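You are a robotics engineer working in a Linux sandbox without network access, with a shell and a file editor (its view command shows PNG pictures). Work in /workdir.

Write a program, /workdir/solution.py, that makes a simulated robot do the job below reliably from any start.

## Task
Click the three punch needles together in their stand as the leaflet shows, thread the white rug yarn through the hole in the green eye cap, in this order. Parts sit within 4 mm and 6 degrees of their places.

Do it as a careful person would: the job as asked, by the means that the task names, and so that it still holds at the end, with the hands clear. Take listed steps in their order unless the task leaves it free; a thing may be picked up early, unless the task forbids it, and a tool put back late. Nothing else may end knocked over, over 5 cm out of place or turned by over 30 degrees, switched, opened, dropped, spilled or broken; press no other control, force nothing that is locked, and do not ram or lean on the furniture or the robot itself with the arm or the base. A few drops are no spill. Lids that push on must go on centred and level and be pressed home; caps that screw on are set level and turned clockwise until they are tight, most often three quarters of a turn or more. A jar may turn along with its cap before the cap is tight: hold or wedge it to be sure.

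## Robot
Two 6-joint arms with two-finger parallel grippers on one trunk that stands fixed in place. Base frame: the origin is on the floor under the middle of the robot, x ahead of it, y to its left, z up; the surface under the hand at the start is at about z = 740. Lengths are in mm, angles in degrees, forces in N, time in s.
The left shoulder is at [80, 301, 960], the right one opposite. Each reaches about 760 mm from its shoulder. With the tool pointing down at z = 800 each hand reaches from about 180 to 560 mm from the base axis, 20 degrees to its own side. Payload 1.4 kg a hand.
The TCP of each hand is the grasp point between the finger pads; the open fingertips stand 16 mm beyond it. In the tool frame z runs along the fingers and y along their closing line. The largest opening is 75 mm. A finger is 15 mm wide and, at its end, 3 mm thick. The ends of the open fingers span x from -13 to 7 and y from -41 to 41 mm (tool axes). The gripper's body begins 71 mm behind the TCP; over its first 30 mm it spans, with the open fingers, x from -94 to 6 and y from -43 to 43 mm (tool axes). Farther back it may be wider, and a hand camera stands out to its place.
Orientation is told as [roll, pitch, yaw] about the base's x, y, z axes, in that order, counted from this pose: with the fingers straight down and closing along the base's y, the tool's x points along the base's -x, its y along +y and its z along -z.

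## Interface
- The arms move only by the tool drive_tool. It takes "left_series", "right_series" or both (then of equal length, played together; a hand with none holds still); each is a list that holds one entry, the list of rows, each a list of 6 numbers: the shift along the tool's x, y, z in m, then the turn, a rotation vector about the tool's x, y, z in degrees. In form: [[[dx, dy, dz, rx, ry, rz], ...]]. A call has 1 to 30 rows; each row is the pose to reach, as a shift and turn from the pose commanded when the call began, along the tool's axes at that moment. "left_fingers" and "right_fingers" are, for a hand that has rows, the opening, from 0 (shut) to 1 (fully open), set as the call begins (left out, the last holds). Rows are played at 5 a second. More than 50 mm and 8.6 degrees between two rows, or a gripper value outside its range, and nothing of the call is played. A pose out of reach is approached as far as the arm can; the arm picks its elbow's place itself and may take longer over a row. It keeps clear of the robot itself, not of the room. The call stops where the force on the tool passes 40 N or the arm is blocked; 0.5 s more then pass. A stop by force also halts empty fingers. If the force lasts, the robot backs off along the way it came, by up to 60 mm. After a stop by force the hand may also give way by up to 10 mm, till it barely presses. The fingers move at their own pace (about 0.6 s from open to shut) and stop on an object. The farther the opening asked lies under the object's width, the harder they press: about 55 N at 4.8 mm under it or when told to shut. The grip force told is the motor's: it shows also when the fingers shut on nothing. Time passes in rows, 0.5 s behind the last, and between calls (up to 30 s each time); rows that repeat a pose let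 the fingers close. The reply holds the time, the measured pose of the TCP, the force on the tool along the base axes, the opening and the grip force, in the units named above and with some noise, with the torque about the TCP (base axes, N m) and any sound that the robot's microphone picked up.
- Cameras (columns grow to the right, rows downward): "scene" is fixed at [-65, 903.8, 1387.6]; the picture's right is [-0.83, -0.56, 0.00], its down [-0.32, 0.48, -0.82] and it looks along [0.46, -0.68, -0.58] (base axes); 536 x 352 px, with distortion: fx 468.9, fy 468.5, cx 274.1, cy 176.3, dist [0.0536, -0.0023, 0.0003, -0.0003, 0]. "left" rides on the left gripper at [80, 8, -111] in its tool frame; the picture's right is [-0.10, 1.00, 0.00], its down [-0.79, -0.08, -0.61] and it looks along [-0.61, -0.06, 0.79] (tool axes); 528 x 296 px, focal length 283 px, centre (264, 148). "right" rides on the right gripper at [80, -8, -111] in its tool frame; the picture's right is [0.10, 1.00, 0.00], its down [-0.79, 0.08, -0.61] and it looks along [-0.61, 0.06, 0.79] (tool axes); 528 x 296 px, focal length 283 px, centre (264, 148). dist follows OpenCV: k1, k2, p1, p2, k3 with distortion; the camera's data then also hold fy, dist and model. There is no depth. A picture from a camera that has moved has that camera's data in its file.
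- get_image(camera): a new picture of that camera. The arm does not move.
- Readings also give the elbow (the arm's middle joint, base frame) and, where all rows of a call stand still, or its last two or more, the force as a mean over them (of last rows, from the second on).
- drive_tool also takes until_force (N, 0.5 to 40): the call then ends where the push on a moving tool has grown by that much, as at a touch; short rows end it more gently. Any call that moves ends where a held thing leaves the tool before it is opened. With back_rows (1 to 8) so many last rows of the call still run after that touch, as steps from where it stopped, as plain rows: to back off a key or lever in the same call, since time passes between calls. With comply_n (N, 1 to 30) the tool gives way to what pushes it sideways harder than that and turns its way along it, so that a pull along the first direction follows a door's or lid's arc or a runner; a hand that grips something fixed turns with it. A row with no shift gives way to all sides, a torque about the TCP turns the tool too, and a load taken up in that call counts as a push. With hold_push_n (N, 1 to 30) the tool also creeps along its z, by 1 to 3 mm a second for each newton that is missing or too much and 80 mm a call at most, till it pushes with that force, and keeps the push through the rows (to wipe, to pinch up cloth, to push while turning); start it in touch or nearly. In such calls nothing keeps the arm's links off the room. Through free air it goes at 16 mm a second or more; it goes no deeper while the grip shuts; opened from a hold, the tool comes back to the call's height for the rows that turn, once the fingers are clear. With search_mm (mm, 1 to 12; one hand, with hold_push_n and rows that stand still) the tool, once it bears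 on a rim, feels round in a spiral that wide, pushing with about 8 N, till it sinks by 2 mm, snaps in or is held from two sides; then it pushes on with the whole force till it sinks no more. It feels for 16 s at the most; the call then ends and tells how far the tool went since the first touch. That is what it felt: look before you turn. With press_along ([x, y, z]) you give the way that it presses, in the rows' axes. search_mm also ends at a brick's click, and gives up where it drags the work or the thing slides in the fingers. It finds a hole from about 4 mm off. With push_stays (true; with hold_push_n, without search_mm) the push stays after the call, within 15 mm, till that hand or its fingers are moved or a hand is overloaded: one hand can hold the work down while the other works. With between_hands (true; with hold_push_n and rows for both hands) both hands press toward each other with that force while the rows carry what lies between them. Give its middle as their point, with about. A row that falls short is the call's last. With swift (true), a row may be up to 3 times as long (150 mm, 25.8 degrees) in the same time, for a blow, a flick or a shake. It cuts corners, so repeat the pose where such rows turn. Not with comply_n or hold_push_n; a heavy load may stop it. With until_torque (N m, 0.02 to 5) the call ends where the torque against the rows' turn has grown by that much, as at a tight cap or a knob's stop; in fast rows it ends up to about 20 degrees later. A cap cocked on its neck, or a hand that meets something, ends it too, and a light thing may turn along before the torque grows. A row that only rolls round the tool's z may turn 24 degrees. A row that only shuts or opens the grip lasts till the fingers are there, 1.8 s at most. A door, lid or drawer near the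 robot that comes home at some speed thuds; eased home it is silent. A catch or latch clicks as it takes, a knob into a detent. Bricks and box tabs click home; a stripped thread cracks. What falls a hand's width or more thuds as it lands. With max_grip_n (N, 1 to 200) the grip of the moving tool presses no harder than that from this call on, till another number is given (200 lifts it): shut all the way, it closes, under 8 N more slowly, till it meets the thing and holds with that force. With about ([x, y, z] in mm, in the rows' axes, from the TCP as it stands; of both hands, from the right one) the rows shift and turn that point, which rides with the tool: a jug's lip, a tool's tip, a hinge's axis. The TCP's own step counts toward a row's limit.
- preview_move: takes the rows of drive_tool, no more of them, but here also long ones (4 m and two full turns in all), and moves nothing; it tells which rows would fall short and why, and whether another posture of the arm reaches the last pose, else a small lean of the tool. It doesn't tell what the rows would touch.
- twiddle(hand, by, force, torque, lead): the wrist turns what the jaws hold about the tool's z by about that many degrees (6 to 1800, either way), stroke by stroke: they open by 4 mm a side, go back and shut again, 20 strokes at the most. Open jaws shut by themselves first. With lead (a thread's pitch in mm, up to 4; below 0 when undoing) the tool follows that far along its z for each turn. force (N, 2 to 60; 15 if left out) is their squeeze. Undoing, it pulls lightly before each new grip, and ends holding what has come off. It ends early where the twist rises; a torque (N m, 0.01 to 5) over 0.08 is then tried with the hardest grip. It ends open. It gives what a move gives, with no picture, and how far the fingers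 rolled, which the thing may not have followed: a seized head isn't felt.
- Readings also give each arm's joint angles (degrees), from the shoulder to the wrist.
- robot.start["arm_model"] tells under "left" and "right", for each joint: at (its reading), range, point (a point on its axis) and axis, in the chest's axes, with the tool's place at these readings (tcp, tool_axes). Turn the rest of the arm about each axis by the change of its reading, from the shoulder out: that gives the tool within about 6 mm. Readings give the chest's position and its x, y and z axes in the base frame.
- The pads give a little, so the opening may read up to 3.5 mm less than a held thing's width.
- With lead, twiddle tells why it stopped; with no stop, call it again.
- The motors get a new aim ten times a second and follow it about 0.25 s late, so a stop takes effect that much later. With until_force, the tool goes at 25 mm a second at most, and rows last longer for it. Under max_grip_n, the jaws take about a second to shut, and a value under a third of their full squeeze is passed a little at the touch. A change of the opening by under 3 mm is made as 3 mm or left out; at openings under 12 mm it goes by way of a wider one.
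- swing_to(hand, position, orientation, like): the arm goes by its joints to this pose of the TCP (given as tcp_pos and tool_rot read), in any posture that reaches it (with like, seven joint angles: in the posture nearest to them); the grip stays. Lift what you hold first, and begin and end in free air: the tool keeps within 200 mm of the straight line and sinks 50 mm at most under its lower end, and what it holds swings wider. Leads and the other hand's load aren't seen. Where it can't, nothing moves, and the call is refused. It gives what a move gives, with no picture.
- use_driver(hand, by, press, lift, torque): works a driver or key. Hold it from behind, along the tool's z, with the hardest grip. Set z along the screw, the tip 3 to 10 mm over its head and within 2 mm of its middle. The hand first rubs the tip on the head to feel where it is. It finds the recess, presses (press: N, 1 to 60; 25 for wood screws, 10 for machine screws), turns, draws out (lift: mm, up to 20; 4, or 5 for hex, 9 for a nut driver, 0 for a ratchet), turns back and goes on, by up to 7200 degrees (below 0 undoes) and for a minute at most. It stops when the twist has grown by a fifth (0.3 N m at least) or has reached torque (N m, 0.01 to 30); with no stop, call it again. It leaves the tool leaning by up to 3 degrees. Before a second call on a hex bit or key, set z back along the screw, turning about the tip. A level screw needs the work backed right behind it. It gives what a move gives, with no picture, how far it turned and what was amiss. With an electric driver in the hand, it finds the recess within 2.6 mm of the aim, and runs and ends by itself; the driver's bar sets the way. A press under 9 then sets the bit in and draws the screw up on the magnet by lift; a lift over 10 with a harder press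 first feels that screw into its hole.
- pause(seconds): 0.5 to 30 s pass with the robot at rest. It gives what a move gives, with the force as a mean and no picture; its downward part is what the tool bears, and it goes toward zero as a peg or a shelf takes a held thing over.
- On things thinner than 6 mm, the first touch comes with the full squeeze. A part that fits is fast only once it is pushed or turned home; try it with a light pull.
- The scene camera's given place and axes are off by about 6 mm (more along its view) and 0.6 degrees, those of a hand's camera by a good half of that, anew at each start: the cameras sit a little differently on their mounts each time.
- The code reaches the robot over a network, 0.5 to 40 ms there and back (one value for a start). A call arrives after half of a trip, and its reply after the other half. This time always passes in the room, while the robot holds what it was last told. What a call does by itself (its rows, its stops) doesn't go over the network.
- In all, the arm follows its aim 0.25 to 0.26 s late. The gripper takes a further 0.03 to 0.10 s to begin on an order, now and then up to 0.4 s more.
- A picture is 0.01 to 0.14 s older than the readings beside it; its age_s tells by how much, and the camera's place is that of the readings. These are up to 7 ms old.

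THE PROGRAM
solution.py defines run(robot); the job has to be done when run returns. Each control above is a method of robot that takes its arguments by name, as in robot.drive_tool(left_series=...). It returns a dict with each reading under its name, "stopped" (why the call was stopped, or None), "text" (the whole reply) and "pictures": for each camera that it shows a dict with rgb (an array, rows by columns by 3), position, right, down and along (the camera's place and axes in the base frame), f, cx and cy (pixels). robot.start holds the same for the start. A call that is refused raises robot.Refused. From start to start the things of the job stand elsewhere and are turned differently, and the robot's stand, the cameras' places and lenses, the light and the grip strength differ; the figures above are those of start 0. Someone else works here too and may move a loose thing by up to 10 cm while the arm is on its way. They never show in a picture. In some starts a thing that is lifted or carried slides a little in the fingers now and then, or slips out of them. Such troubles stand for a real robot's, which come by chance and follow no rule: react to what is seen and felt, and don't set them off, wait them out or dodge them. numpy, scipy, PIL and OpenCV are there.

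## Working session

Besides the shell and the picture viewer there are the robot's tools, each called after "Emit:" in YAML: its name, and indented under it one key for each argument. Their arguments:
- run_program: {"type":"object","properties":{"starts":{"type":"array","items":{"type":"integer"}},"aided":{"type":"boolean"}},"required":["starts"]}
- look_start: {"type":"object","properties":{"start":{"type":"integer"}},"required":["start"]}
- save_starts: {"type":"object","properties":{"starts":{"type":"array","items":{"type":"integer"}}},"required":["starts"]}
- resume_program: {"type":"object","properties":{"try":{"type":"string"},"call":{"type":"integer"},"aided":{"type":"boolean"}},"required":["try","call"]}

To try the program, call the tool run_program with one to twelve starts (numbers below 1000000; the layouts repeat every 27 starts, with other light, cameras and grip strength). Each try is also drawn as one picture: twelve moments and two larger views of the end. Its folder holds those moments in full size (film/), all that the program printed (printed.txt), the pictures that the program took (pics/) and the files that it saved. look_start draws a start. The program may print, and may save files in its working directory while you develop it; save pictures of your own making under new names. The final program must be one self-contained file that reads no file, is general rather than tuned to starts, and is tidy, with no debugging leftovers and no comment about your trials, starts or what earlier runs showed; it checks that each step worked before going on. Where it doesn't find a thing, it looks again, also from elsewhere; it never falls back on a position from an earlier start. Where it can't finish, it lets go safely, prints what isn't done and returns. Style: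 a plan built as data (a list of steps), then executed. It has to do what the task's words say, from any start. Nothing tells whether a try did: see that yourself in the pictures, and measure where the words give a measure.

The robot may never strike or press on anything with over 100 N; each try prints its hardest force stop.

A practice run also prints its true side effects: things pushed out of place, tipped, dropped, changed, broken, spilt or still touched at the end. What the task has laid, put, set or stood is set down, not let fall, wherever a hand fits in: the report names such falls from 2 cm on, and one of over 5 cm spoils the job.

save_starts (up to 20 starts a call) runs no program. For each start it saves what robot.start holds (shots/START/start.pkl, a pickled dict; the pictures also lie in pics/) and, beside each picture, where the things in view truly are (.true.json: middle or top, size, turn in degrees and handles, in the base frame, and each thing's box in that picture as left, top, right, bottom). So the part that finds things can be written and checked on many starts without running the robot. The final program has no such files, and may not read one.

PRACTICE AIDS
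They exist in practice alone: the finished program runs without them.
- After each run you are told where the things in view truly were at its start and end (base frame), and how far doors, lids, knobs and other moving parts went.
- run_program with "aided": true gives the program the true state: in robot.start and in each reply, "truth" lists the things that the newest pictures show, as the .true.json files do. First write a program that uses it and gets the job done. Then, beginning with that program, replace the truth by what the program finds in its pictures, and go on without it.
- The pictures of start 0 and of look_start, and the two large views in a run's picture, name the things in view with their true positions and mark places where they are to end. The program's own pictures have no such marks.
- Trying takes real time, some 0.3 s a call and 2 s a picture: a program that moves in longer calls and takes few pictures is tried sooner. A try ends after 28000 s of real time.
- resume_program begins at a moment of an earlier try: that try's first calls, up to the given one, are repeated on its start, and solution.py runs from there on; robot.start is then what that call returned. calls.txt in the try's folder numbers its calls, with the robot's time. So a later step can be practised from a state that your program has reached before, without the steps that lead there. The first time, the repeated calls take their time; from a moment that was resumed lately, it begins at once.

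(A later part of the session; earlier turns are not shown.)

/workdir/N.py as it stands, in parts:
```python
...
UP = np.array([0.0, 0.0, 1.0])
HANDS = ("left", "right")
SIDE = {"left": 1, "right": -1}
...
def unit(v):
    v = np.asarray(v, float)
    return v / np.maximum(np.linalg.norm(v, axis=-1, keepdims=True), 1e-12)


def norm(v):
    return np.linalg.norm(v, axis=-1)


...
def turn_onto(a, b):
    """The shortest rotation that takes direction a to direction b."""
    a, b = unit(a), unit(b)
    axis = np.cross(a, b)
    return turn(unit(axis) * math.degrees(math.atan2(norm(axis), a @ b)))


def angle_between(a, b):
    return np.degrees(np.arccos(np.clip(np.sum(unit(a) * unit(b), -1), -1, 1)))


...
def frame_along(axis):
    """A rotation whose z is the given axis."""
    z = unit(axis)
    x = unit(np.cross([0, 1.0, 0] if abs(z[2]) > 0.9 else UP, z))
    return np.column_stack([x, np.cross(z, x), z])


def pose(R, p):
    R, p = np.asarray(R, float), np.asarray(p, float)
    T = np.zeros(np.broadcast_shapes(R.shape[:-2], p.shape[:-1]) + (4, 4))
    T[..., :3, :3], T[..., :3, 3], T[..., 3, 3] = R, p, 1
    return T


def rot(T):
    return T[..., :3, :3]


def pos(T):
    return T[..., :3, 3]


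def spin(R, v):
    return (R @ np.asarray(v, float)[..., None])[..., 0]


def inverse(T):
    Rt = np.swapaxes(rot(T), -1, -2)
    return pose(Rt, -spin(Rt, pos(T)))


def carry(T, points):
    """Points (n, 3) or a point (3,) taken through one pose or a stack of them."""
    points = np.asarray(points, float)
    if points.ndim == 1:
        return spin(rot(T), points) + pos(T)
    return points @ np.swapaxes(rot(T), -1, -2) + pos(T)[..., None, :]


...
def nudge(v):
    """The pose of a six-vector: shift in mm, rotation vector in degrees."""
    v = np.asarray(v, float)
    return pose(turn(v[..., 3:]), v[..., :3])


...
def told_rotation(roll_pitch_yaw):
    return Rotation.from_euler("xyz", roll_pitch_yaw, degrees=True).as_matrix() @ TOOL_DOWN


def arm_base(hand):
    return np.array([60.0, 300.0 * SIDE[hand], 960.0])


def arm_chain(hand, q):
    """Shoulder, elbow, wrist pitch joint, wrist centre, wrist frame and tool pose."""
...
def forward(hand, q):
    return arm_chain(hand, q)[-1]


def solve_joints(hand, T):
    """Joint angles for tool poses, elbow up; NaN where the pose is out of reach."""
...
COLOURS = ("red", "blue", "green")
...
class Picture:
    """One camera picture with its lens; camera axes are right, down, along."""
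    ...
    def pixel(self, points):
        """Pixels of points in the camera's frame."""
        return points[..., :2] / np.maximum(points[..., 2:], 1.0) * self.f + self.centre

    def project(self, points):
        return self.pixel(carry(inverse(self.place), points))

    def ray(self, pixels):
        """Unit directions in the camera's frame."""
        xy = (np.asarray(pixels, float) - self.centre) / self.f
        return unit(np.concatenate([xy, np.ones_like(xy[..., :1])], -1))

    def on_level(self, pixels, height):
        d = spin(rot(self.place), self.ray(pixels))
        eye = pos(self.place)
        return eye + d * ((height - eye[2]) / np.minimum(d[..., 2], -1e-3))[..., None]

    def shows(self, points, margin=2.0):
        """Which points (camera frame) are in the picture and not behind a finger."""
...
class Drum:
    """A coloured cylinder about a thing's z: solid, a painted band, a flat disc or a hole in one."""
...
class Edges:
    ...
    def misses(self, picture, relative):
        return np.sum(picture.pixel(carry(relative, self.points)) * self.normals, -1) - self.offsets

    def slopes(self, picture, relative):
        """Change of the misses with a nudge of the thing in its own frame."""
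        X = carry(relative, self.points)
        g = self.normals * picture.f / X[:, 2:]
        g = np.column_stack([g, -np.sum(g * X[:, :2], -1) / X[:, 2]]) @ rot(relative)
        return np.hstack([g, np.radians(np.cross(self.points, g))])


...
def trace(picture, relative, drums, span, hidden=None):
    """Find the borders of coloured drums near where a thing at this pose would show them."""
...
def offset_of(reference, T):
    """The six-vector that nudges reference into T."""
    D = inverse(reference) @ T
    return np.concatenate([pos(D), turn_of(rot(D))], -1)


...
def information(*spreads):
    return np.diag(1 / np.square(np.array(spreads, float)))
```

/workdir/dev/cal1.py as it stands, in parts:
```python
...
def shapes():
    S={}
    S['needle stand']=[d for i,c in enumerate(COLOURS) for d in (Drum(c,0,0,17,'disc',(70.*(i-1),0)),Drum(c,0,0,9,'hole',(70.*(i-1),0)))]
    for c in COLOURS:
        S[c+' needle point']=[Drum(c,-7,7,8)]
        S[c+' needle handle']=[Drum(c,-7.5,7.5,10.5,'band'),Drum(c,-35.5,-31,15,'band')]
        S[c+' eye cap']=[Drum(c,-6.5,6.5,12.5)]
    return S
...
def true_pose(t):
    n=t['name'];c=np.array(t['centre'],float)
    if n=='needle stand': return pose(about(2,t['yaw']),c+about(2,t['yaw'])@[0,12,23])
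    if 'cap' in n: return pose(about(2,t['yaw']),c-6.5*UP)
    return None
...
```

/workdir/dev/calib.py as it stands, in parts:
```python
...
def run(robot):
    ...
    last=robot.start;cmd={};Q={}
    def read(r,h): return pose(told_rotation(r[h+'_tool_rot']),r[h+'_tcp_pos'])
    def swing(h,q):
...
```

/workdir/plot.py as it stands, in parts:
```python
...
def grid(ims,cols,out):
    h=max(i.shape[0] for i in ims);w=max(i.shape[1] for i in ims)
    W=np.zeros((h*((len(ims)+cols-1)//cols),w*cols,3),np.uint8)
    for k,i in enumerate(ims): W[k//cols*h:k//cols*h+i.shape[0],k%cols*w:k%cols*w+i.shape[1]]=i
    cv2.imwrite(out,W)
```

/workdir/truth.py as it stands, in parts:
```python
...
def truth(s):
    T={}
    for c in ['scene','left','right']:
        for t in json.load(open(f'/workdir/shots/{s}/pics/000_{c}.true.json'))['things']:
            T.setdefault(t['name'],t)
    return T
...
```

View /workdir/v/p.png

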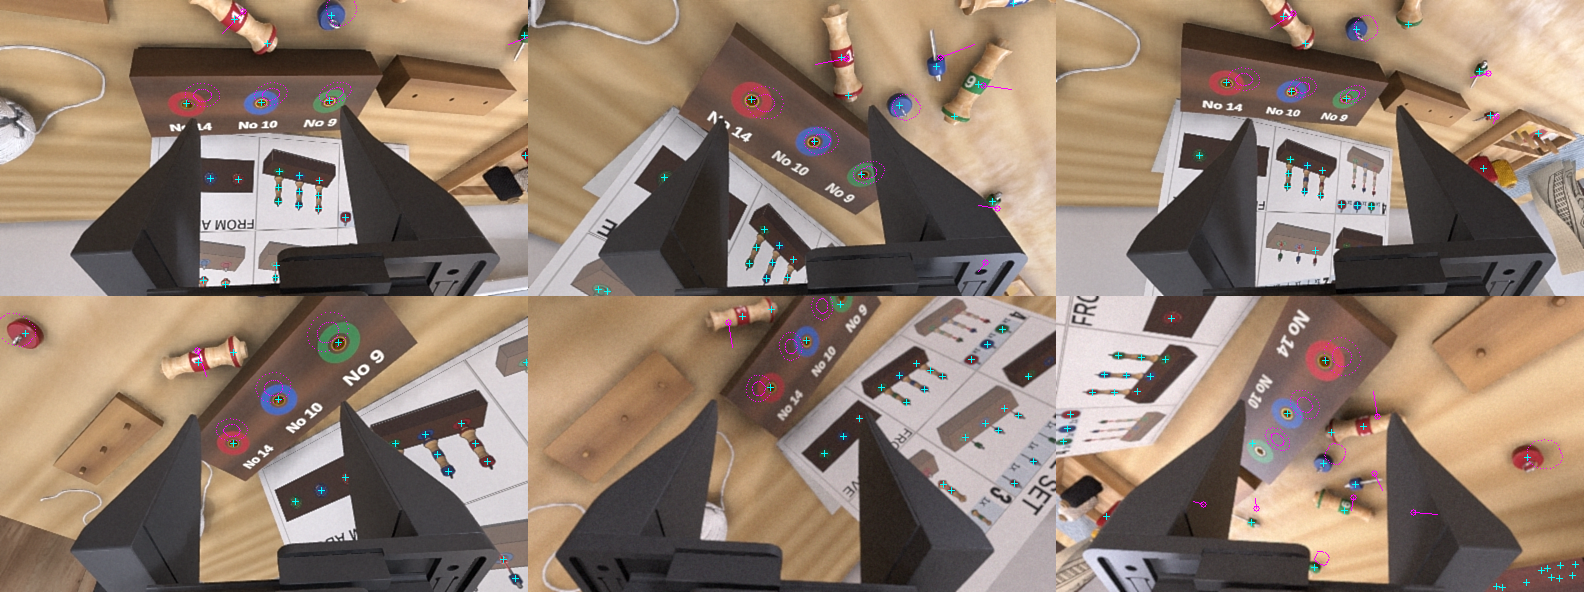

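```bash
cd /workdir
cat > dev/cal2.py <<'E'
import sys;sys.path.insert(0,'/workdir');sys.path.insert(0,'/workdir/dev')
from cal1 import *
def align(pic,marks,blobs):
    C=pic.told;best=(0,None)
    def match(C,tol):
        pic.place=C;out=[]
        for k,(c,X) in enumerate(marks):
            Xc=carry(inverse(C),X)
            if not pic.shows(Xc[None],4)[0] or not blobs[c]: continue
            u=pic.pixel(Xc);d=[norm(b-u) for b,a in blobs[c]];i=int(np.argmin(d))
            if d[i]<tol: out.append((k,blobs[c][i][0],d[i]))
        return out
    for c,X in marks[:6]:
        Xc=carry(inverse(C),X)
        for b,a in blobs[c]:
            if angle_between(Xc,pic.ray(b))<11:
                C2=C@pose(turn_onto(pic.ray(b),Xc),[0,0,0])
                for tol in (16,8,4):
                    m=match(C2,tol)
                    if len(m)<3: break
                    P=np.array([marks[k][1] for k,_,_ in m]);U=np.array([u for _,u,_ in m])
                    f=lambda v:np.concatenate([(pic.pixel(carry(inverse(C@nudge(v)),P))-U).ravel(),v/[10,10,10,3,3,3]])
                    C2=C@nudge(least_squares(f,offset_of(C,C2),loss='soft_l1',max_nfev=8).x)
                else:
                    s=sum(1-(d/4)**2 for _,_,d in match(C2,4))
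                    if s>best[0]: best=(s,C2)
    return best
def process(s):
    log=pickle.load(open(f'runs/007_start{s}/log.pkl','rb'));T=TR.truth(s)
    St=true_pose(T['needle stand'])
    marks=[(c,carry(St,[70.*(i-1),0,0])) for i,c in enumerate(COLOURS)]+[(c,np.array(T[c+' eye cap']['centre'])-5*UP) for c in COLOURS]+[(c,np.array(T[c+' needle handle']['centre'])) for c in COLOURS]
    out=[]
    for cam,P,r,q in log[1:]:
        pic=Picture(P,cam);blobs={c:[b for b in pic.blobs(c) if b[1]>20] for c in COLOURS}
        sc,C=align(pic,marks,blobs)
        if sc>3.3: out.append((cam,P,r,C,blobs))
    # axes of points and handles
    poses={'needle stand':St}
    for c in COLOURS:
        poses[c+' eye cap']=true_pose(T[c+' eye cap'])
        for n,lo,hi in ((c+' needle point',2,17),(c+' needle handle',26,40)):
            cen=np.array(T[n]['centre'],float);v=[]
            for cam,P,r,C,blobs in out:
                pic=Picture(P,cam);pic.place=C
                for b,a in pic.blobs(c):
                    X=pic.on_level(b,cen[2]+(8 if 'handle' in n else 0))
                    if lo<norm((X-cen)[:2])<hi: v.append((X-cen)[:2])
            v=np.array(v)
            if len(v)<3: continue
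            d=np.append(np.median(v,0),0)
            if 'point' in n: poses[n]=pose(frame_along(d),cen+d)
            else: poses[n]=pose(frame_along(-unit(d)+np.cos(np.radians(T[n]['tilt']))*UP),cen)
    pickle.dump((out,poses),open(f'cal_{s}.pkl','wb'));print(s,len(out),len(poses))
if __name__=='__main__':
    from multiprocessing import Pool
    Pool(2).map(process,[0,5,9,18,22,6])
E
export OMP_NUM_THREADS=1 OPENBLAS_NUM_THREADS=1; time python3 dev/cal2.py
cat > dev/cal3.py <<'E'
import sys;sys.path.insert(0,'/workdir');sys.path.insert(0,'/workdir/dev')
from cal1 import *
out,poses=pickle.load(open('cal_0.pkl','rb'));S=shapes()
def rectify(pic,T,ex,ey,n,m,s):
    U,V=np.meshgrid((np.arange(n*s)+.5)/s-n/2,(np.arange(m*s)+.5)/s-m/2)
    u=pic.project(pos(T)+U[...,None]*ex+V[...,None]*ey).astype(np.float32)
    im=cv2.remap(pic.rgb,u[...,0],u[...,1],cv2.INTER_CUBIC)[...,::-1].copy()
    for a in range(-n//2//10*10,n//2,10):
        for b in range(-m//2//10*10,m//2,10): cv2.circle(im,(int((a+n/2)*s),int((b+m/2)*s)),1,(255,0,255) if a and b else (255,255,0),-1)
    return im
ims=[]
for name,k in (('red needle handle',3),('green needle handle',2),('blue needle point',2),('blue eye cap',1),('needle stand',1)):
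    cand=[]
    for cam,P,r,C,_ in out:
        pic=Picture(P,cam);pic.place=C;T=poses[name];v=pos(T)-pos(C);u=pic.project(pos(T))
        if not (30<u[1]<125 and 40<u[0]<490): continue
        cand.append((norm(v)*(1+2*abs(unit(v)@T[:3,2]) if 'stand' not in name else 2-abs(unit(v)[2])),pic))
    cand.sort(key=lambda c:c[0])
    for _,pic in cand[:k]:
        T=poses[name]
        if 'stand' in name: ims.append(rectify(pic,T,T[:3,0],-T[:3,1],260,120,2))
        else: ims.append(rectify(pic,T,T[:3,2],unit(np.cross(T[:3,2],pos(T)-pos(pic.place))),104,48,5))
import plot;plot.grid(ims,3,'v/p.png')
E
python3 dev/cal3.py
```

```text
0 74 10
9 75 10
22 66 10
5 85 10
18 64 10
6 78 10
real	0m28.752s
user	0m51.805s
sys	0m3.823s
```

View /workdir/v/p.png

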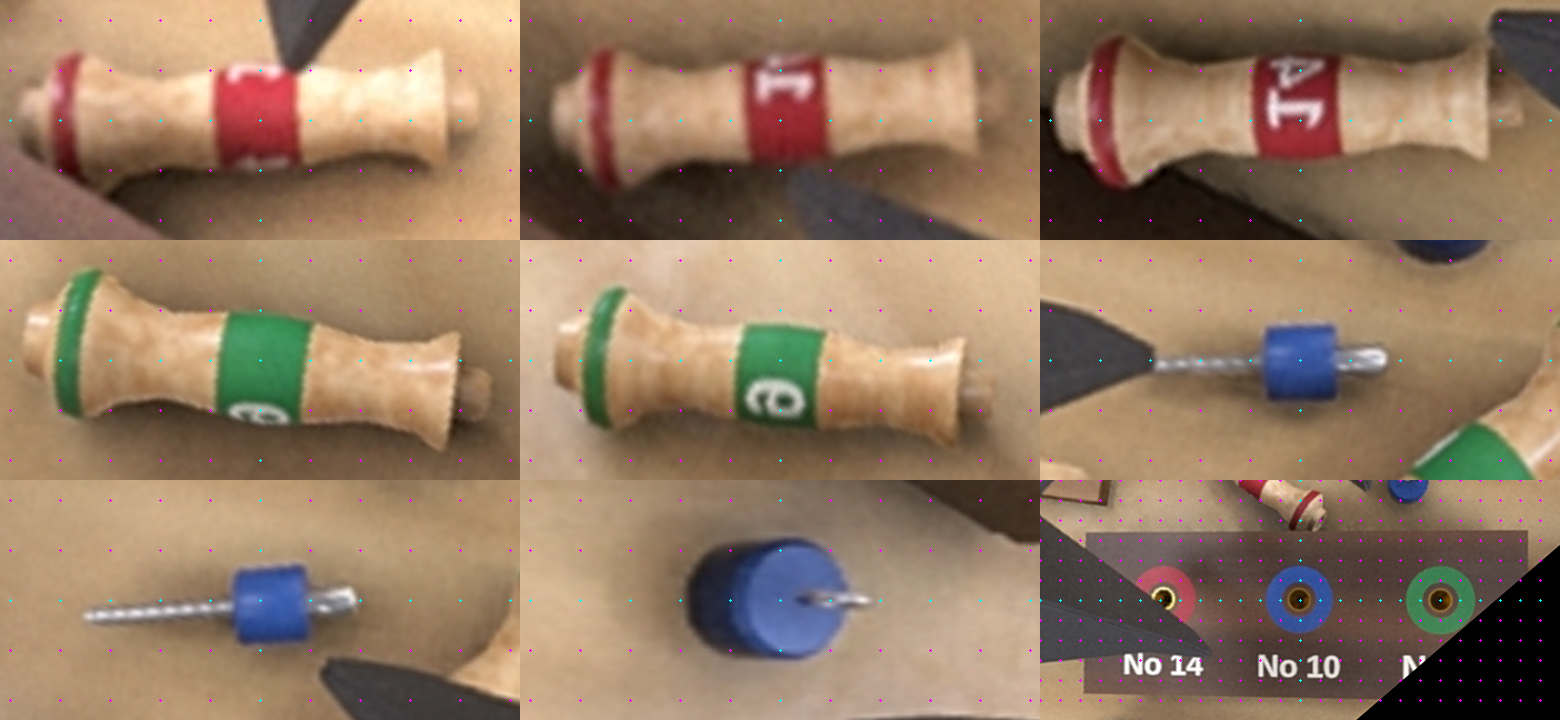

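```bash
cd /workdir; cat > dev/cal4.py <<'E'
import sys;sys.path.insert(0,'/workdir');sys.path.insert(0,'/workdir/dev')
from cal1 import *
D0=dict(sp=70,ro=17,ri=9,hr=7.7,hl=7,br=10.5,bl=-6.5,bh=10.5,tr=15,tl=-39,th=-34.5,cr=12.3,ch=6.5,f=0,bloat=0)
def shapes(D):
    S={}
    S['needle stand']=[d for i,c in enumerate(COLOURS) for d in (Drum(c,0,0,D['ro'],'disc',(D['sp']*(i-1),0)),Drum(c,0,0,D['ri'],'hole',(D['sp']*(i-1),0)))]
    for c in COLOURS:
        S[c+' needle point']=[Drum(c,-D['hl'],D['hl'],D['hr'])]
        S[c+' needle handle']=[Drum(c,D['bl'],D['bh'],D['br'],'band'),Drum(c,D['tl'],D['th'],D['tr'],'band')]
        S[c+' eye cap']=[Drum(c,-6.5,D['ch'],D['cr'])]
    return S
K=list(D0)
def dims(name,k,d,P):
    rad=unit((P-[*d.at,0])*[1,1,0]);lo=(np.abs(P[:,2]-d.low)<1e-6)[:,None]*UP;hi=(np.abs(P[:,2]-d.high)<1e-6)[:,None]*UP
    if 'stand' in name: return {'sp':np.tile([np.sign(d.at[0]),0,0],(len(P),1)),('ro','ri')[k%2]:rad}
    if 'point' in name: return {'hr':rad,'hl':hi-lo}
    if 'cap' in name: return {'cr':rad,'ch':hi}
    return {'bt'[k]+'r':rad,'bt'[k]+'l':lo,'bt'[k]+'h':hi}
def process(s):
    out,poses=pickle.load(open(f'cal_{s}.pkl','rb'));T=TR.truth(s);D=dict(D0)
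    pics=[]
    for cam,P,r,C,_ in out: p=Picture(P,cam);p.place=C;pics.append(p)
    names=list(poses);n=len(pics);N=6*n+6*len(names)+len(K)
    for it,span in enumerate((5,4,3,3,2.5,2,2,2,2)):
        S=shapes(D);H=np.zeros((N,N));g=np.zeros(N);tot=[];Hc=[]
        for i,p in enumerate(pics):
            p.f=np.full(2,282.7+D['f'])
            for j,name in enumerate(names):
                rel=inverse(p.place)@poses[name]
                for k,d in enumerate(S[name]):
                    e=trace(p,rel,[d],span)
                    if len(e.offsets)<max(8,.75*e.looked): continue
                    m=e.misses(p,rel)+D['bloat'];Jo=e.slopes(p,rel);X=carry(rel,e.points);gc=Jo[:,:3]@rot(rel).T
                    Jc=-np.hstack([gc,np.radians(np.cross(X,gc))]);Jd=np.zeros((len(m),len(K)))
                    for key,v in dims(name,k,d,e.points).items(): Jd[:,K.index(key)]=np.sum(Jo[:,:3]*v,1)
                    Jd[:,K.index('f')]=np.sum(e.normals*X[:,:2]/X[:,2:],1);Jd[:,K.index('bloat')]=1
                    J=np.hstack([Jc,Jo,Jd]);w=1/(1+(m/max(span/2,1))**2)**2/.6**2
                    ix=np.r_[6*i:6*i+6,6*n+6*j:6*n+6*j+6,N-len(K):N]
                    H[np.ix_(ix,ix)]+=J.T@(J*w[:,None]);g[ix]-=J.T@(w*m);tot.append(np.abs(m))
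            ix=np.r_[6*i:6*i+6];W=information(30,30,30,6,6,6);H[np.ix_(ix,ix)]+=W;g[ix]-=W@offset_of(p.told,p.place)
        for j,name in enumerate(names):
            ix=np.r_[6*n+6*j:6*n+6*j+6];X=poses[name];t=T[name]
            off={'sta':[0,-6,-23],'eye':[0,0,6.5]}.get(name.split()[1][:3],[0,0,0])
            if 'point' in name: off=[0,0,17-t['size'][2]/2]
            f=lambda v:np.r_[(carry(X@nudge(v),off)-t['centre'])/([3,3,1] if 'stand' in name else .4),((X@nudge(v))[2,2]-np.cos(np.radians(t['tilt'])))/.01,(X@nudge(v))[:2,2]*(300 if t['tilt']==0 else 0),v[5]*(0 if 'stand' in name else 1)]
            f0=f(np.zeros(6));J=np.array([(f(1e-4*e)-f0)/1e-4 for e in np.eye(6)]).T
            H[np.ix_(ix,ix)]+=J.T@J;g[ix]-=J.T@f0
        ix=np.r_[N-len(K):N];H[ix,ix]+=1e6 if it<2 else .01
        Ci=np.linalg.inv(H);dx=Ci@g
        for i,p in enumerate(pics): p.place=p.place@nudge(dx[6*i:6*i+6])
        for j,name in enumerate(names): poses[name]=poses[name]@nudge(dx[6*n+6*j:6*n+6*j+6])
        for k,key in enumerate(K): D[key]+=dx[N-len(K)+k]
    St=poses['needle stand']
    print(s,'med %.2f'%np.median(np.concatenate(tot)),' '.join('%s %.2f'%kv for kv in D.items()),carry(inverse(St),T['needle stand']['centre']))
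    pickle.dump(([(o[0],o[1],o[2],p.place,H[6*i:6*i+6,6*i:6*i+6]) for i,(o,p) in enumerate(zip(out,pics))],poses),open(f'cal2_{s}.pkl','wb'))
if __name__=='__main__':
    from multiprocessing import Pool
    Pool(2).map(process,[0,5,9,18,22,6])
E
export OMP_NUM_THREADS=1 OPENBLAS_NUM_THREADS=1; time python3 dev/cal4.py
```

```text
5 med 0.21 sp 74.90 ro 17.70 ri 9.13 hr 6.12 hl 5.11 br 9.50 bl -6.51 bh 8.84 tr 13.93 tl -36.92 th -32.70 cr 11.51 ch -3.41 f -1.07 bloat 0.27 [ -0.27  -8.05 -19.86]
18 med 0.20 sp 75.00 ro 17.76 ri 9.15 hr 7.14 hl 5.63 br 9.44 bl -7.08 bh 8.84 tr 14.21 tl -37.28 th -33.02 cr 11.56 ch 1.91 f -0.75 bloat 0.20 [ -0.61  -8.22 -22.19]
6 med 0.16 sp 74.95 ro 17.76 ri 9.27 hr 6.98 hl 4.74 br 9.58 bl -6.21 bh 9.62 tr 14.29 tl -36.40 th -32.29 cr 11.55 ch 0.94 f -1.14 bloat 0.20 [ -0.24  -7.98 -21.66]
0 med 0.18 sp 75.04 ro 17.68 ri 9.24 hr 7.13 hl 5.90 br 9.83 bl -6.27 bh 9.50 tr 14.35 tl -36.49 th -32.43 cr 11.49 ch 1.45 f -0.25 bloat 0.30 [  0.14  -8.05 -22.05]
9 med 0.16 sp 74.81 ro 17.73 ri 9.18 hr 7.25 hl 5.04 br 9.73 bl -6.50 bh 9.45 tr 14.29 tl -36.62 th -32.30 cr 11.64 ch 1.91 f -0.60 bloat 0.18 [ -0.37  -8.1  -22.19]
22 med 0.16 sp 75.01 ro 17.64 ri 9.34 hr 7.23 hl 5.43 br 9.83 bl -6.44 bh 9.59 tr 14.36 tl -36.57 th -32.34 cr 11.34 ch 2.42 f -0.98 bloat 0.25 [  0.14  -7.99 -22.46]
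real	0m15.405s
user	0m29.205s
sys	0m0.243s
```

```bash
cd /workdir; cat > dev/cal5.py <<'E'
import sys;sys.path.insert(0,'/workdir');sys.path.insert(0,'/workdir/dev')
from cal4 import *
import plot
D=dict(D0,sp=75,ro=18,ri=9,hr=8,hl=7,br=10,bl=-6.5,bh=9.5,tr=15,tl=-36.5,th=-32.3,cr=12.5,ch=6.5);S=shapes(D)
ims=[]
for s in (0,6,22):
  out,poses=pickle.load(open(f'cal2_{s}.pkl','rb'))
  for name in ('red needle point','blue needle point','green eye cap','blue eye cap','red needle handle','green needle handle'):
    best=None
    for cam,P,r,C,_ in out:
        p=Picture(P,cam);p.place=C;u=p.project(pos(poses[name]));d=norm(pos(poses[name])-pos(C))
        if 30<u[1]<110 and 30<u[0]<490 and (best is None or d<best[0]): best=(d,p,u)
    if best is None: continue
    d,p,u=best;rel=inverse(p.place)@poses[name];k=5 if 'handle' not in name else 3;w=260//k//2
    if 'handle' in name: u=p.project(carry(poses[name],[0,0,-13]))
    o=u.astype(int)-w;im=cv2.resize(cv2.getRectSubPix(p.rgb,(2*w,2*w),(float(o[0]+w-.5),float(o[1]+w-.5))),None,fx=k,fy=k,interpolation=cv2.INTER_CUBIC)[...,::-1].copy()
    e=trace(p,rel,S[name],3);uv=p.pixel(carry(rel,e.points));hit=uv-e.normals*e.misses(p,rel)[:,None]
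    for a,b in zip(uv,hit):
        cv2.circle(im,tuple(((a-o+.5)*k-.5).round().astype(int).tolist()),1,(255,0,255),-1);cv2.circle(im,tuple(((b-o+.5)*k-.5).round().astype(int).tolist()),1,(0,255,255),-1)
    ims.append(im)
plot.grid(ims,6,'v/p.png')
E
python3 dev/cal5.py
```

```text
(no output)
```

View /workdir/v/p.png

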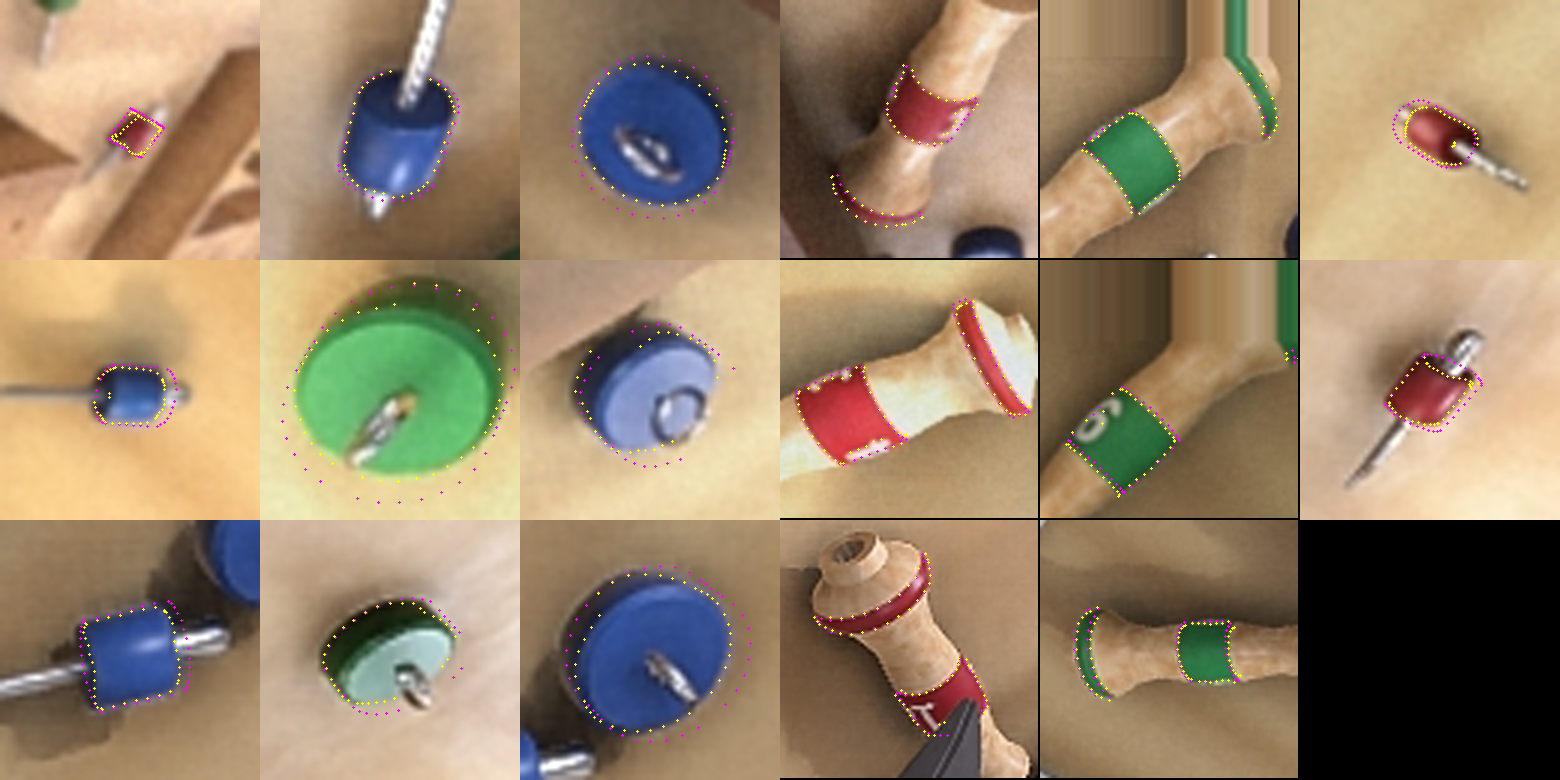

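```bash
cd /workdir
cat > dev/cal6.py <<'E'
import sys;sys.path.insert(0,'/workdir');sys.path.insert(0,'/workdir/dev')
from cal1 import *
import plot
def torque(h,q):
    sh,el,pi,wr,link,tool=arm_chain(h,q);s=SIDE[h]
    y=link[...,:,1];axes=[y,y,y,s*link[...,:,0],-s*tool[...,:3,2]];orig=[sh,el,pi,wr,wr]
    masses=[(1.47,(sh+el)/2),(0.98,el+.5*(pi-el)),(.47,(pi+wr)/2+link[...,:,0]*20),(.4,wr),(.7,carry(tool,[-40,0,-100]))]
    out=[np.zeros(len(q))]
    for j in range(5):
        out.append(sum(np.sum(axes[j]*np.cross(p-orig[j],[0,0,-9.81e-3*m]),-1) for m,p in masses[j:]))
    return np.stack(out,-1)
def load(s,h):
    out,poses=pickle.load(open(f'cal2_{s}.pkl','rb'));log=pickle.load(open(f'runs/007_start{s}/log.pkl','rb'))
    cmd={l[2]['time']:l[3] for l in log[1:]}
    out=[o for o in out if o[0]==h]
    Tr=np.array([pose(told_rotation(o[2][h+'_tool_rot']),o[2][h+'_tcp_pos']) for o in out]);told=np.array([Picture(o[1],h).told for o in out])
    M=(inverse(Tr)@told);M=M[0]@nudge(offset_of(M[0],M).mean(0))
    q=solve_joints(h,told@inverse(M));C=np.array([o[3] for o in out])
    cov=np.array([np.linalg.inv(o[4]) for o in out])+np.diag(np.square([.4,.4,.4,.1,.1,.1]))
    W=np.linalg.cholesky(np.linalg.inv(cov)).transpose(0,2,1)
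    return q,M,C,W,np.clip((np.array([cmd[o[2]['time']] for o in out])-q)/.3,-1,1),cov
def fit(s,h,terms,verbose=False):
    q,M,C,W,dirn,cov=load(s,h);tau=torque(h,q)
    F={'off':(np.ones_like(q),3),'flex':(tau,.5),'sign':(np.tanh(tau/.1),.6),'dir':(dirn,.5),'gain':((q-q.mean(0))/57,2),'sin':(np.sin(np.radians(q)),2),'cos':(np.cos(np.radians(q)),2)}
    use=[t for t in terms if t in F]
    def model(x):
        dq=sum(x[12+6*k:18+6*k]*F[t][0] for k,t in enumerate(use))
        B=pose(np.eye(3),arm_base(h))
        return B@nudge(x[6:12])@inverse(B)@forward(h,q+dq)@M@nudge(x[:6])
    sp=np.r_[[5,5,5,3,3,3],[3,3,3,1,1,1] if 'base' in terms else [.01]*6,np.repeat([F[t][1] for t in use],6)]
    f=lambda x:np.r_[spin(W,offset_of(C,model(x))).ravel(),x/sp]
    r=least_squares(f,np.zeros(len(sp)),loss='soft_l1',f_scale=2);e=offset_of(C,model(r.x))
    good=np.sqrt(np.trace(cov[:,:3,:3],axis1=1,axis2=2))<2
    print(s,h,len(q),good.sum(),terms,'cost %.0f'%r.cost,np.median(np.abs(e[good]),0)*1.48)
    if verbose:
        print('    mount',r.x[:6],'base',r.x[6:12])
        for k,t in enumerate(use): print('   ',t,r.x[12+6*k:18+6*k])
    return r.cost
if __name__=='__main__':
  for terms in (['off'],['off','base'],['off','flex'],['off','flex','sign'],['off','flex','dir'],['off','flex','gain'],['off','flex','sin','cos'],['off','flex','sign','dir','base','sin','cos']):
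    for s,h in ((0,'left'),(5,'right'),(9,'left')): fit(s,h,terms)
E
export OMP_NUM_THREADS=1 OPENBLAS_NUM_THREADS=1; time python3 dev/cal6.py
```

```text
0 left 36 36 ['off'] cost 718 [2.52 2.18 1.36 0.18 0.18 0.2 ]
5 right 44 44 ['off'] cost 422 [1.61 1.51 1.08 0.21 0.19 0.24]
9 left 38 38 ['off'] cost 267 [1.15 1.45 0.89 0.15 0.12 0.18]
0 left 36 36 ['off', 'base'] cost 155 [0.79 1.05 0.54 0.15 0.17 0.16]
5 right 44 44 ['off', 'base'] cost 219 [0.6  1.01 0.85 0.12 0.11 0.19]
9 left 38 38 ['off', 'base'] cost 136 [0.6  0.65 0.46 0.16 0.11 0.19]
0 left 36 36 ['off', 'flex'] cost 571 [2.85 1.76 0.96 0.24 0.19 0.18]
5 right 44 44 ['off', 'flex'] cost 396 [1.54 1.43 1.1  0.2  0.19 0.21]
9 left 38 38 ['off', 'flex'] cost 212 [1.19 1.25 0.52 0.17 0.21 0.2 ]
0 left 36 36 ['off', 'flex', 'sign'] cost 568 [2.75 1.76 0.95 0.26 0.19 0.2 ]
5 right 44 44 ['off', 'flex', 'sign'] cost 385 [1.56 1.41 1.14 0.19 0.2  0.23]
9 left 38 38 ['off', 'flex', 'sign'] cost 201 [1.23 1.28 0.47 0.15 0.23 0.19]
0 left 36 36 ['off', 'flex', 'dir'] cost 482 [2.19 1.87 0.75 0.19 0.18 0.12]
5 right 44 44 ['off', 'flex', 'dir'] cost 265 [1.29 1.3  0.45 0.18 0.2  0.1 ]
9 left 38 38 ['off', 'flex', 'dir'] cost 178 [1.15 1.11 0.5  0.19 0.14 0.14]
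0 left 36 36 ['off', 'flex', 'gain'] cost 416 [1.42 1.87 1.27 0.21 0.17 0.22]
5 right 44 44 ['off', 'flex', 'gain'] cost 357 [1.62 1.4  0.78 0.18 0.21 0.21]
9 left 38 38 ['off', 'flex', 'gain'] cost 181 [0.87 1.04 0.62 0.18 0.14 0.18]
0 left 36 36 ['off', 'flex', 'sin', 'cos'] cost 406 [1.54 1.81 1.03 0.21 0.17 0.24]
5 right 44 44 ['off', 'flex', 'sin', 'cos'] cost 346 [1.61 1.32 0.8  0.16 0.21 0.2 ]
9 left 38 38 ['off', 'flex', 'sin', 'cos'] cost 175 [0.85 0.98 0.49 0.18 0.13 0.15]
0 left 36 36 ['off', 'flex', 'sign', 'dir', 'base', 'sin', 'cos'] cost 52 [0.53 0.31 0.42 0.07 0.09 0.06]
5 right 44 44 ['off', 'flex', 'sign', 'dir', 'base', 'sin', 'cos'] cost 70 [0.31 0.44 0.29 0.08 0.09 0.1 ]
9 left 38 38 ['off', 'flex', 'sign', 'dir', 'base', 'sin', 'cos'] cost 43 [0.4  0.59 0.28 0.09 0.08 0.04]
real	0m4.605s
user	0m4.080s
sys	0m0.449s
```

```bash
cd /workdir; export OMP_NUM_THREADS=1 OPENBLAS_NUM_THREADS=1; python3 -c "
import sys;sys.path.insert(0,'dev')
from cal6 import *
for terms in (['off','base','dir'],['off','base','dir','flex'],['off','base','dir','flex','sign'],['off','base','dir','flex','gain']):
  for s,h in ((0,'left'),(5,'right'),(9,'left')): fit(s,h,terms)
for s in (0,5,9,18,22,6):
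  for h in HANDS: fit(s,h,['off','base','dir','flex'],True)
"
```

```text
0 left 36 36 ['off', 'base', 'dir'] cost 83 [0.63 0.5  0.58 0.1  0.13 0.05]
5 right 44 44 ['off', 'base', 'dir'] cost 95 [0.45 0.53 0.54 0.08 0.13 0.11]
9 left 38 38 ['off', 'base', 'dir'] cost 75 [0.48 0.45 0.29 0.13 0.12 0.09]
0 left 36 36 ['off', 'base', 'dir', 'flex'] cost 61 [0.53 0.31 0.48 0.08 0.1  0.05]
5 right 44 44 ['off', 'base', 'dir', 'flex'] cost 80 [0.4  0.49 0.36 0.09 0.09 0.08]
9 left 38 38 ['off', 'base', 'dir', 'flex'] cost 64 [0.47 0.55 0.29 0.12 0.12 0.07]
0 left 36 36 ['off', 'base', 'dir', 'flex', 'sign'] cost 56 [0.51 0.36 0.4  0.06 0.09 0.04]
5 right 44 44 ['off', 'base', 'dir', 'flex', 'sign'] cost 74 [0.36 0.46 0.39 0.08 0.08 0.1 ]
9 left 38 38 ['off', 'base', 'dir', 'flex', 'sign'] cost 53 [0.4  0.59 0.36 0.1  0.09 0.07]
0 left 36 36 ['off', 'base', 'dir', 'flex', 'gain'] cost 60 [0.56 0.32 0.48 0.09 0.1  0.05]
5 right 44 44 ['off', 'base', 'dir', 'flex', 'gain'] cost 74 [0.35 0.49 0.33 0.09 0.09 0.1 ]
9 left 38 38 ['off', 'base', 'dir', 'flex', 'gain'] cost 56 [0.39 0.58 0.32 0.11 0.1  0.07]
0 left 36 36 ['off', 'base', 'dir', 'flex'] cost 61 [0.53 0.31 0.48 0.08 0.1  0.05]
    mount [-1.97  0.01  0.45 -0.14 -0.12  0.09] base [12.51  0.65 -5.33  0.12 -1.18  0.02]
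    off [-0.14 -0.04  0.62  2.37 -0.48  1.41]
    dir [-0.18 -0.07  0.   -0.03 -0.09 -0.07]
    flex [-0.    0.06  0.    0.61  0.78  0.02]
0 right 38 33 ['off', 'base', 'dir', 'flex'] cost 100 [0.94 0.85 0.5  0.17 0.15 0.1 ]
    mount [ 0.57  0.68  2.24 -0.11 -0.   -0.03] base [ 7.3  -2.04 -2.52 -0.29 -1.05  0.01]
    off [ 0.1   0.65 -0.    1.69  0.16  0.47]
    dir [-0.21 -0.06  0.01 -0.04 -0.1  -0.11]
    flex [0.   0.03 0.03 0.32 0.7  0.07]
5 left 41 40 ['off', 'base', 'dir', 'flex'] cost 78 [0.66 0.55 0.4  0.12 0.11 0.08]
    mount [ 0.9  -0.27 -1.41 -0.19 -1.25  1.36] base [ 7.93 -6.09 -6.2   0.14 -0.73 -0.07]
    off [ 0.67  0.02  0.17  1.58  2.32 -2.79]
    dir [-0.17 -0.06 -0.04 -0.09 -0.09 -0.06]
    flex [-0.    0.03  0.04  0.61  0.52  0.05]
5 right 44 44 ['off', 'base', 'dir', 'flex'] cost 80 [0.4  0.49 0.36 0.09 0.09 0.08]
    mount [ 0.88 -1.67  3.22 -0.18 -0.55  0.86] base [ 7.33 -2.17 -6.67 -0.11 -0.73  0.04]
    off [ 0.35  0.1  -0.17  1.97  0.98  1.78]
    dir [-0.23 -0.07 -0.01 -0.03 -0.07 -0.08]
    flex [-0.    0.03  0.06  0.33  0.86  0.11]
9 left 38 38 ['off', 'base', 'dir', 'flex'] cost 64 [0.47 0.55 0.29 0.12 0.12 0.07]
    mount [-0.77 -0.7   2.42  0.21 -0.   -0.48] base [-5.53  0.11 -0.89 -0.15 -0.49 -0.04]
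    off [ 0.4  -0.04  0.18 -2.03  1.54  1.02]
    dir [-0.2  -0.04 -0.02 -0.06 -0.09 -0.07]
    flex [0.   0.03 0.08 0.35 0.3  0.03]
9 right 37 37 ['off', 'base', 'dir', 'flex'] cost 99 [0.53 0.58 0.37 0.08 0.07 0.08]
    mount [-1.57  2.14  3.45 -0.42 -1.7   1.65] base [-8.91 -2.98  1.01 -0.05 -0.64  0.06]
    off [ 0.58  0.33  0.02 -2.52  1.67  1.17]
    dir [-0.17 -0.05 -0.04 -0.   -0.08 -0.09]
    flex [0.   0.02 0.05 0.35 0.58 0.16]
18 left 32 32 ['off', 'base', 'dir', 'flex'] cost 76 [0.57 0.97 0.36 0.14 0.09 0.07]
    mount [-0.64  2.44 -4.58  0.38 -0.17  0.48] base [-20.37   1.74  -2.37   0.01  -0.71   0.02]
    off [-0.15 -0.36  0.07 -4.75 -1.11 -0.  ]
    dir [-0.19 -0.03 -0.03 -0.04 -0.09 -0.05]
    flex [-0.    0.04  0.03  0.27  0.53  0.13]
18 right 32 32 ['off', 'base', 'dir', 'flex'] cost 62 [0.64 0.48 0.4  0.12 0.09 0.05]
    mount [-0.95  2.41  2.26 -0.03 -0.4   0.47] base [-11.72   1.04  -1.11  -0.12  -1.04  -0.01]
    off [-0.12  0.69 -0.44 -2.08  0.43 -0.03]
    dir [-0.17 -0.07 -0.01 -0.02 -0.04 -0.12]
    flex [-0.    0.03  0.03  0.32  0.8   0.02]
22 left 33 33 ['off', 'base', 'dir', 'flex'] cost 54 [0.53 0.55 0.25 0.11 0.12 0.08]
    mount [ 0.79 -1.06 -7.56 -0.19  0.09  0.14] base [ 3.36 -1.25 -1.92 -0.32 -1.1  -0.05]
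    off [ 0.42  0.43  0.09  0.33  1.43 -0.79]
    dir [-0.18 -0.07 -0.01 -0.05 -0.1  -0.06]
    flex [-0.    0.05  0.06  0.58  0.4   0.06]
22 right 33 33 ['off', 'base', 'dir', 'flex'] cost 57 [0.62 0.48 0.41 0.07 0.08 0.07]
    mount [ 2.68  0.76 -0.24  0.07 -1.    1.22] base [-3.24 -2.83  0.01 -0.45 -0.87 -0.02]
    off [-0.18  0.52 -0.2  -0.14 -0.24  4.47]
    dir [-0.19 -0.04 -0.03 -0.03 -0.04 -0.08]
    flex [-0.    0.02  0.03  0.12  0.69  0.08]
6 left 39 39 ['off', 'base', 'dir', 'flex'] cost 97 [0.47 0.59 0.41 0.11 0.1  0.1 ]
    mount [ 0.96 -4.9   6.63  0.26 -0.75  0.75] base [14.85 -5.97 -4.52 -0.05 -0.85 -0.05]
    off [ 0.46  0.23  0.31  3.14  3.   -1.87]
    dir [-0.2  -0.09 -0.03 -0.07 -0.05 -0.11]
    flex [ 0.    0.04  0.03  0.65  0.47 -0.09]
6 right 39 39 ['off', 'base', 'dir', 'flex'] cost 61 [0.37 0.35 0.31 0.12 0.07 0.05]
    mount [ 1.11 -1.35  2.26 -0.33 -0.06  0.61] base [ 1.05 -2.07 -2.45 -0.04 -1.23  0.02]
    off [ 0.18  0.86 -0.22  0.09  0.44  1.42]
    dir [-0.19 -0.06 -0.05 -0.04 -0.1  -0.08]
    flex [-0.    0.01  0.07  0.3   0.79  0.12]
```

```bash
cd /workdir
cat > t1.py <<'E'
import pickle,cv2,numpy as np,plot
ims=[]
for s in (0,9):
    log=pickle.load(open(f'runs/007_start{s}/log.pkl','rb'))
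    L=[l for l in log if l[0]=='left']
    A=np.array([l[1]['rgb'] for l in L[3:]]).astype(np.float32)
    m=np.median(A,0);im=(255*(m/255)**.6).astype(np.uint8)
    if s==0:
        ims.append(cv2.resize(im[90:296,50:520,::-1],None,fx=3.3,fy=3.3,interpolation=cv2.INTER_CUBIC))
    else:
        row=[]
        for I,x in ((m,195),(m,350),(L[0][1]['rgb'],268)):
            row.append(cv2.resize((255*(I[95:175,x-32:x+32,::-1]/255.)**.6).astype(np.uint8),None,fx=8,fy=8,interpolation=cv2.INTER_CUBIC))
        ims.append(np.hstack(row))
plot.grid(ims,1,'v/p.png')
E
python3 t1.py
```

```text
(no output)
```

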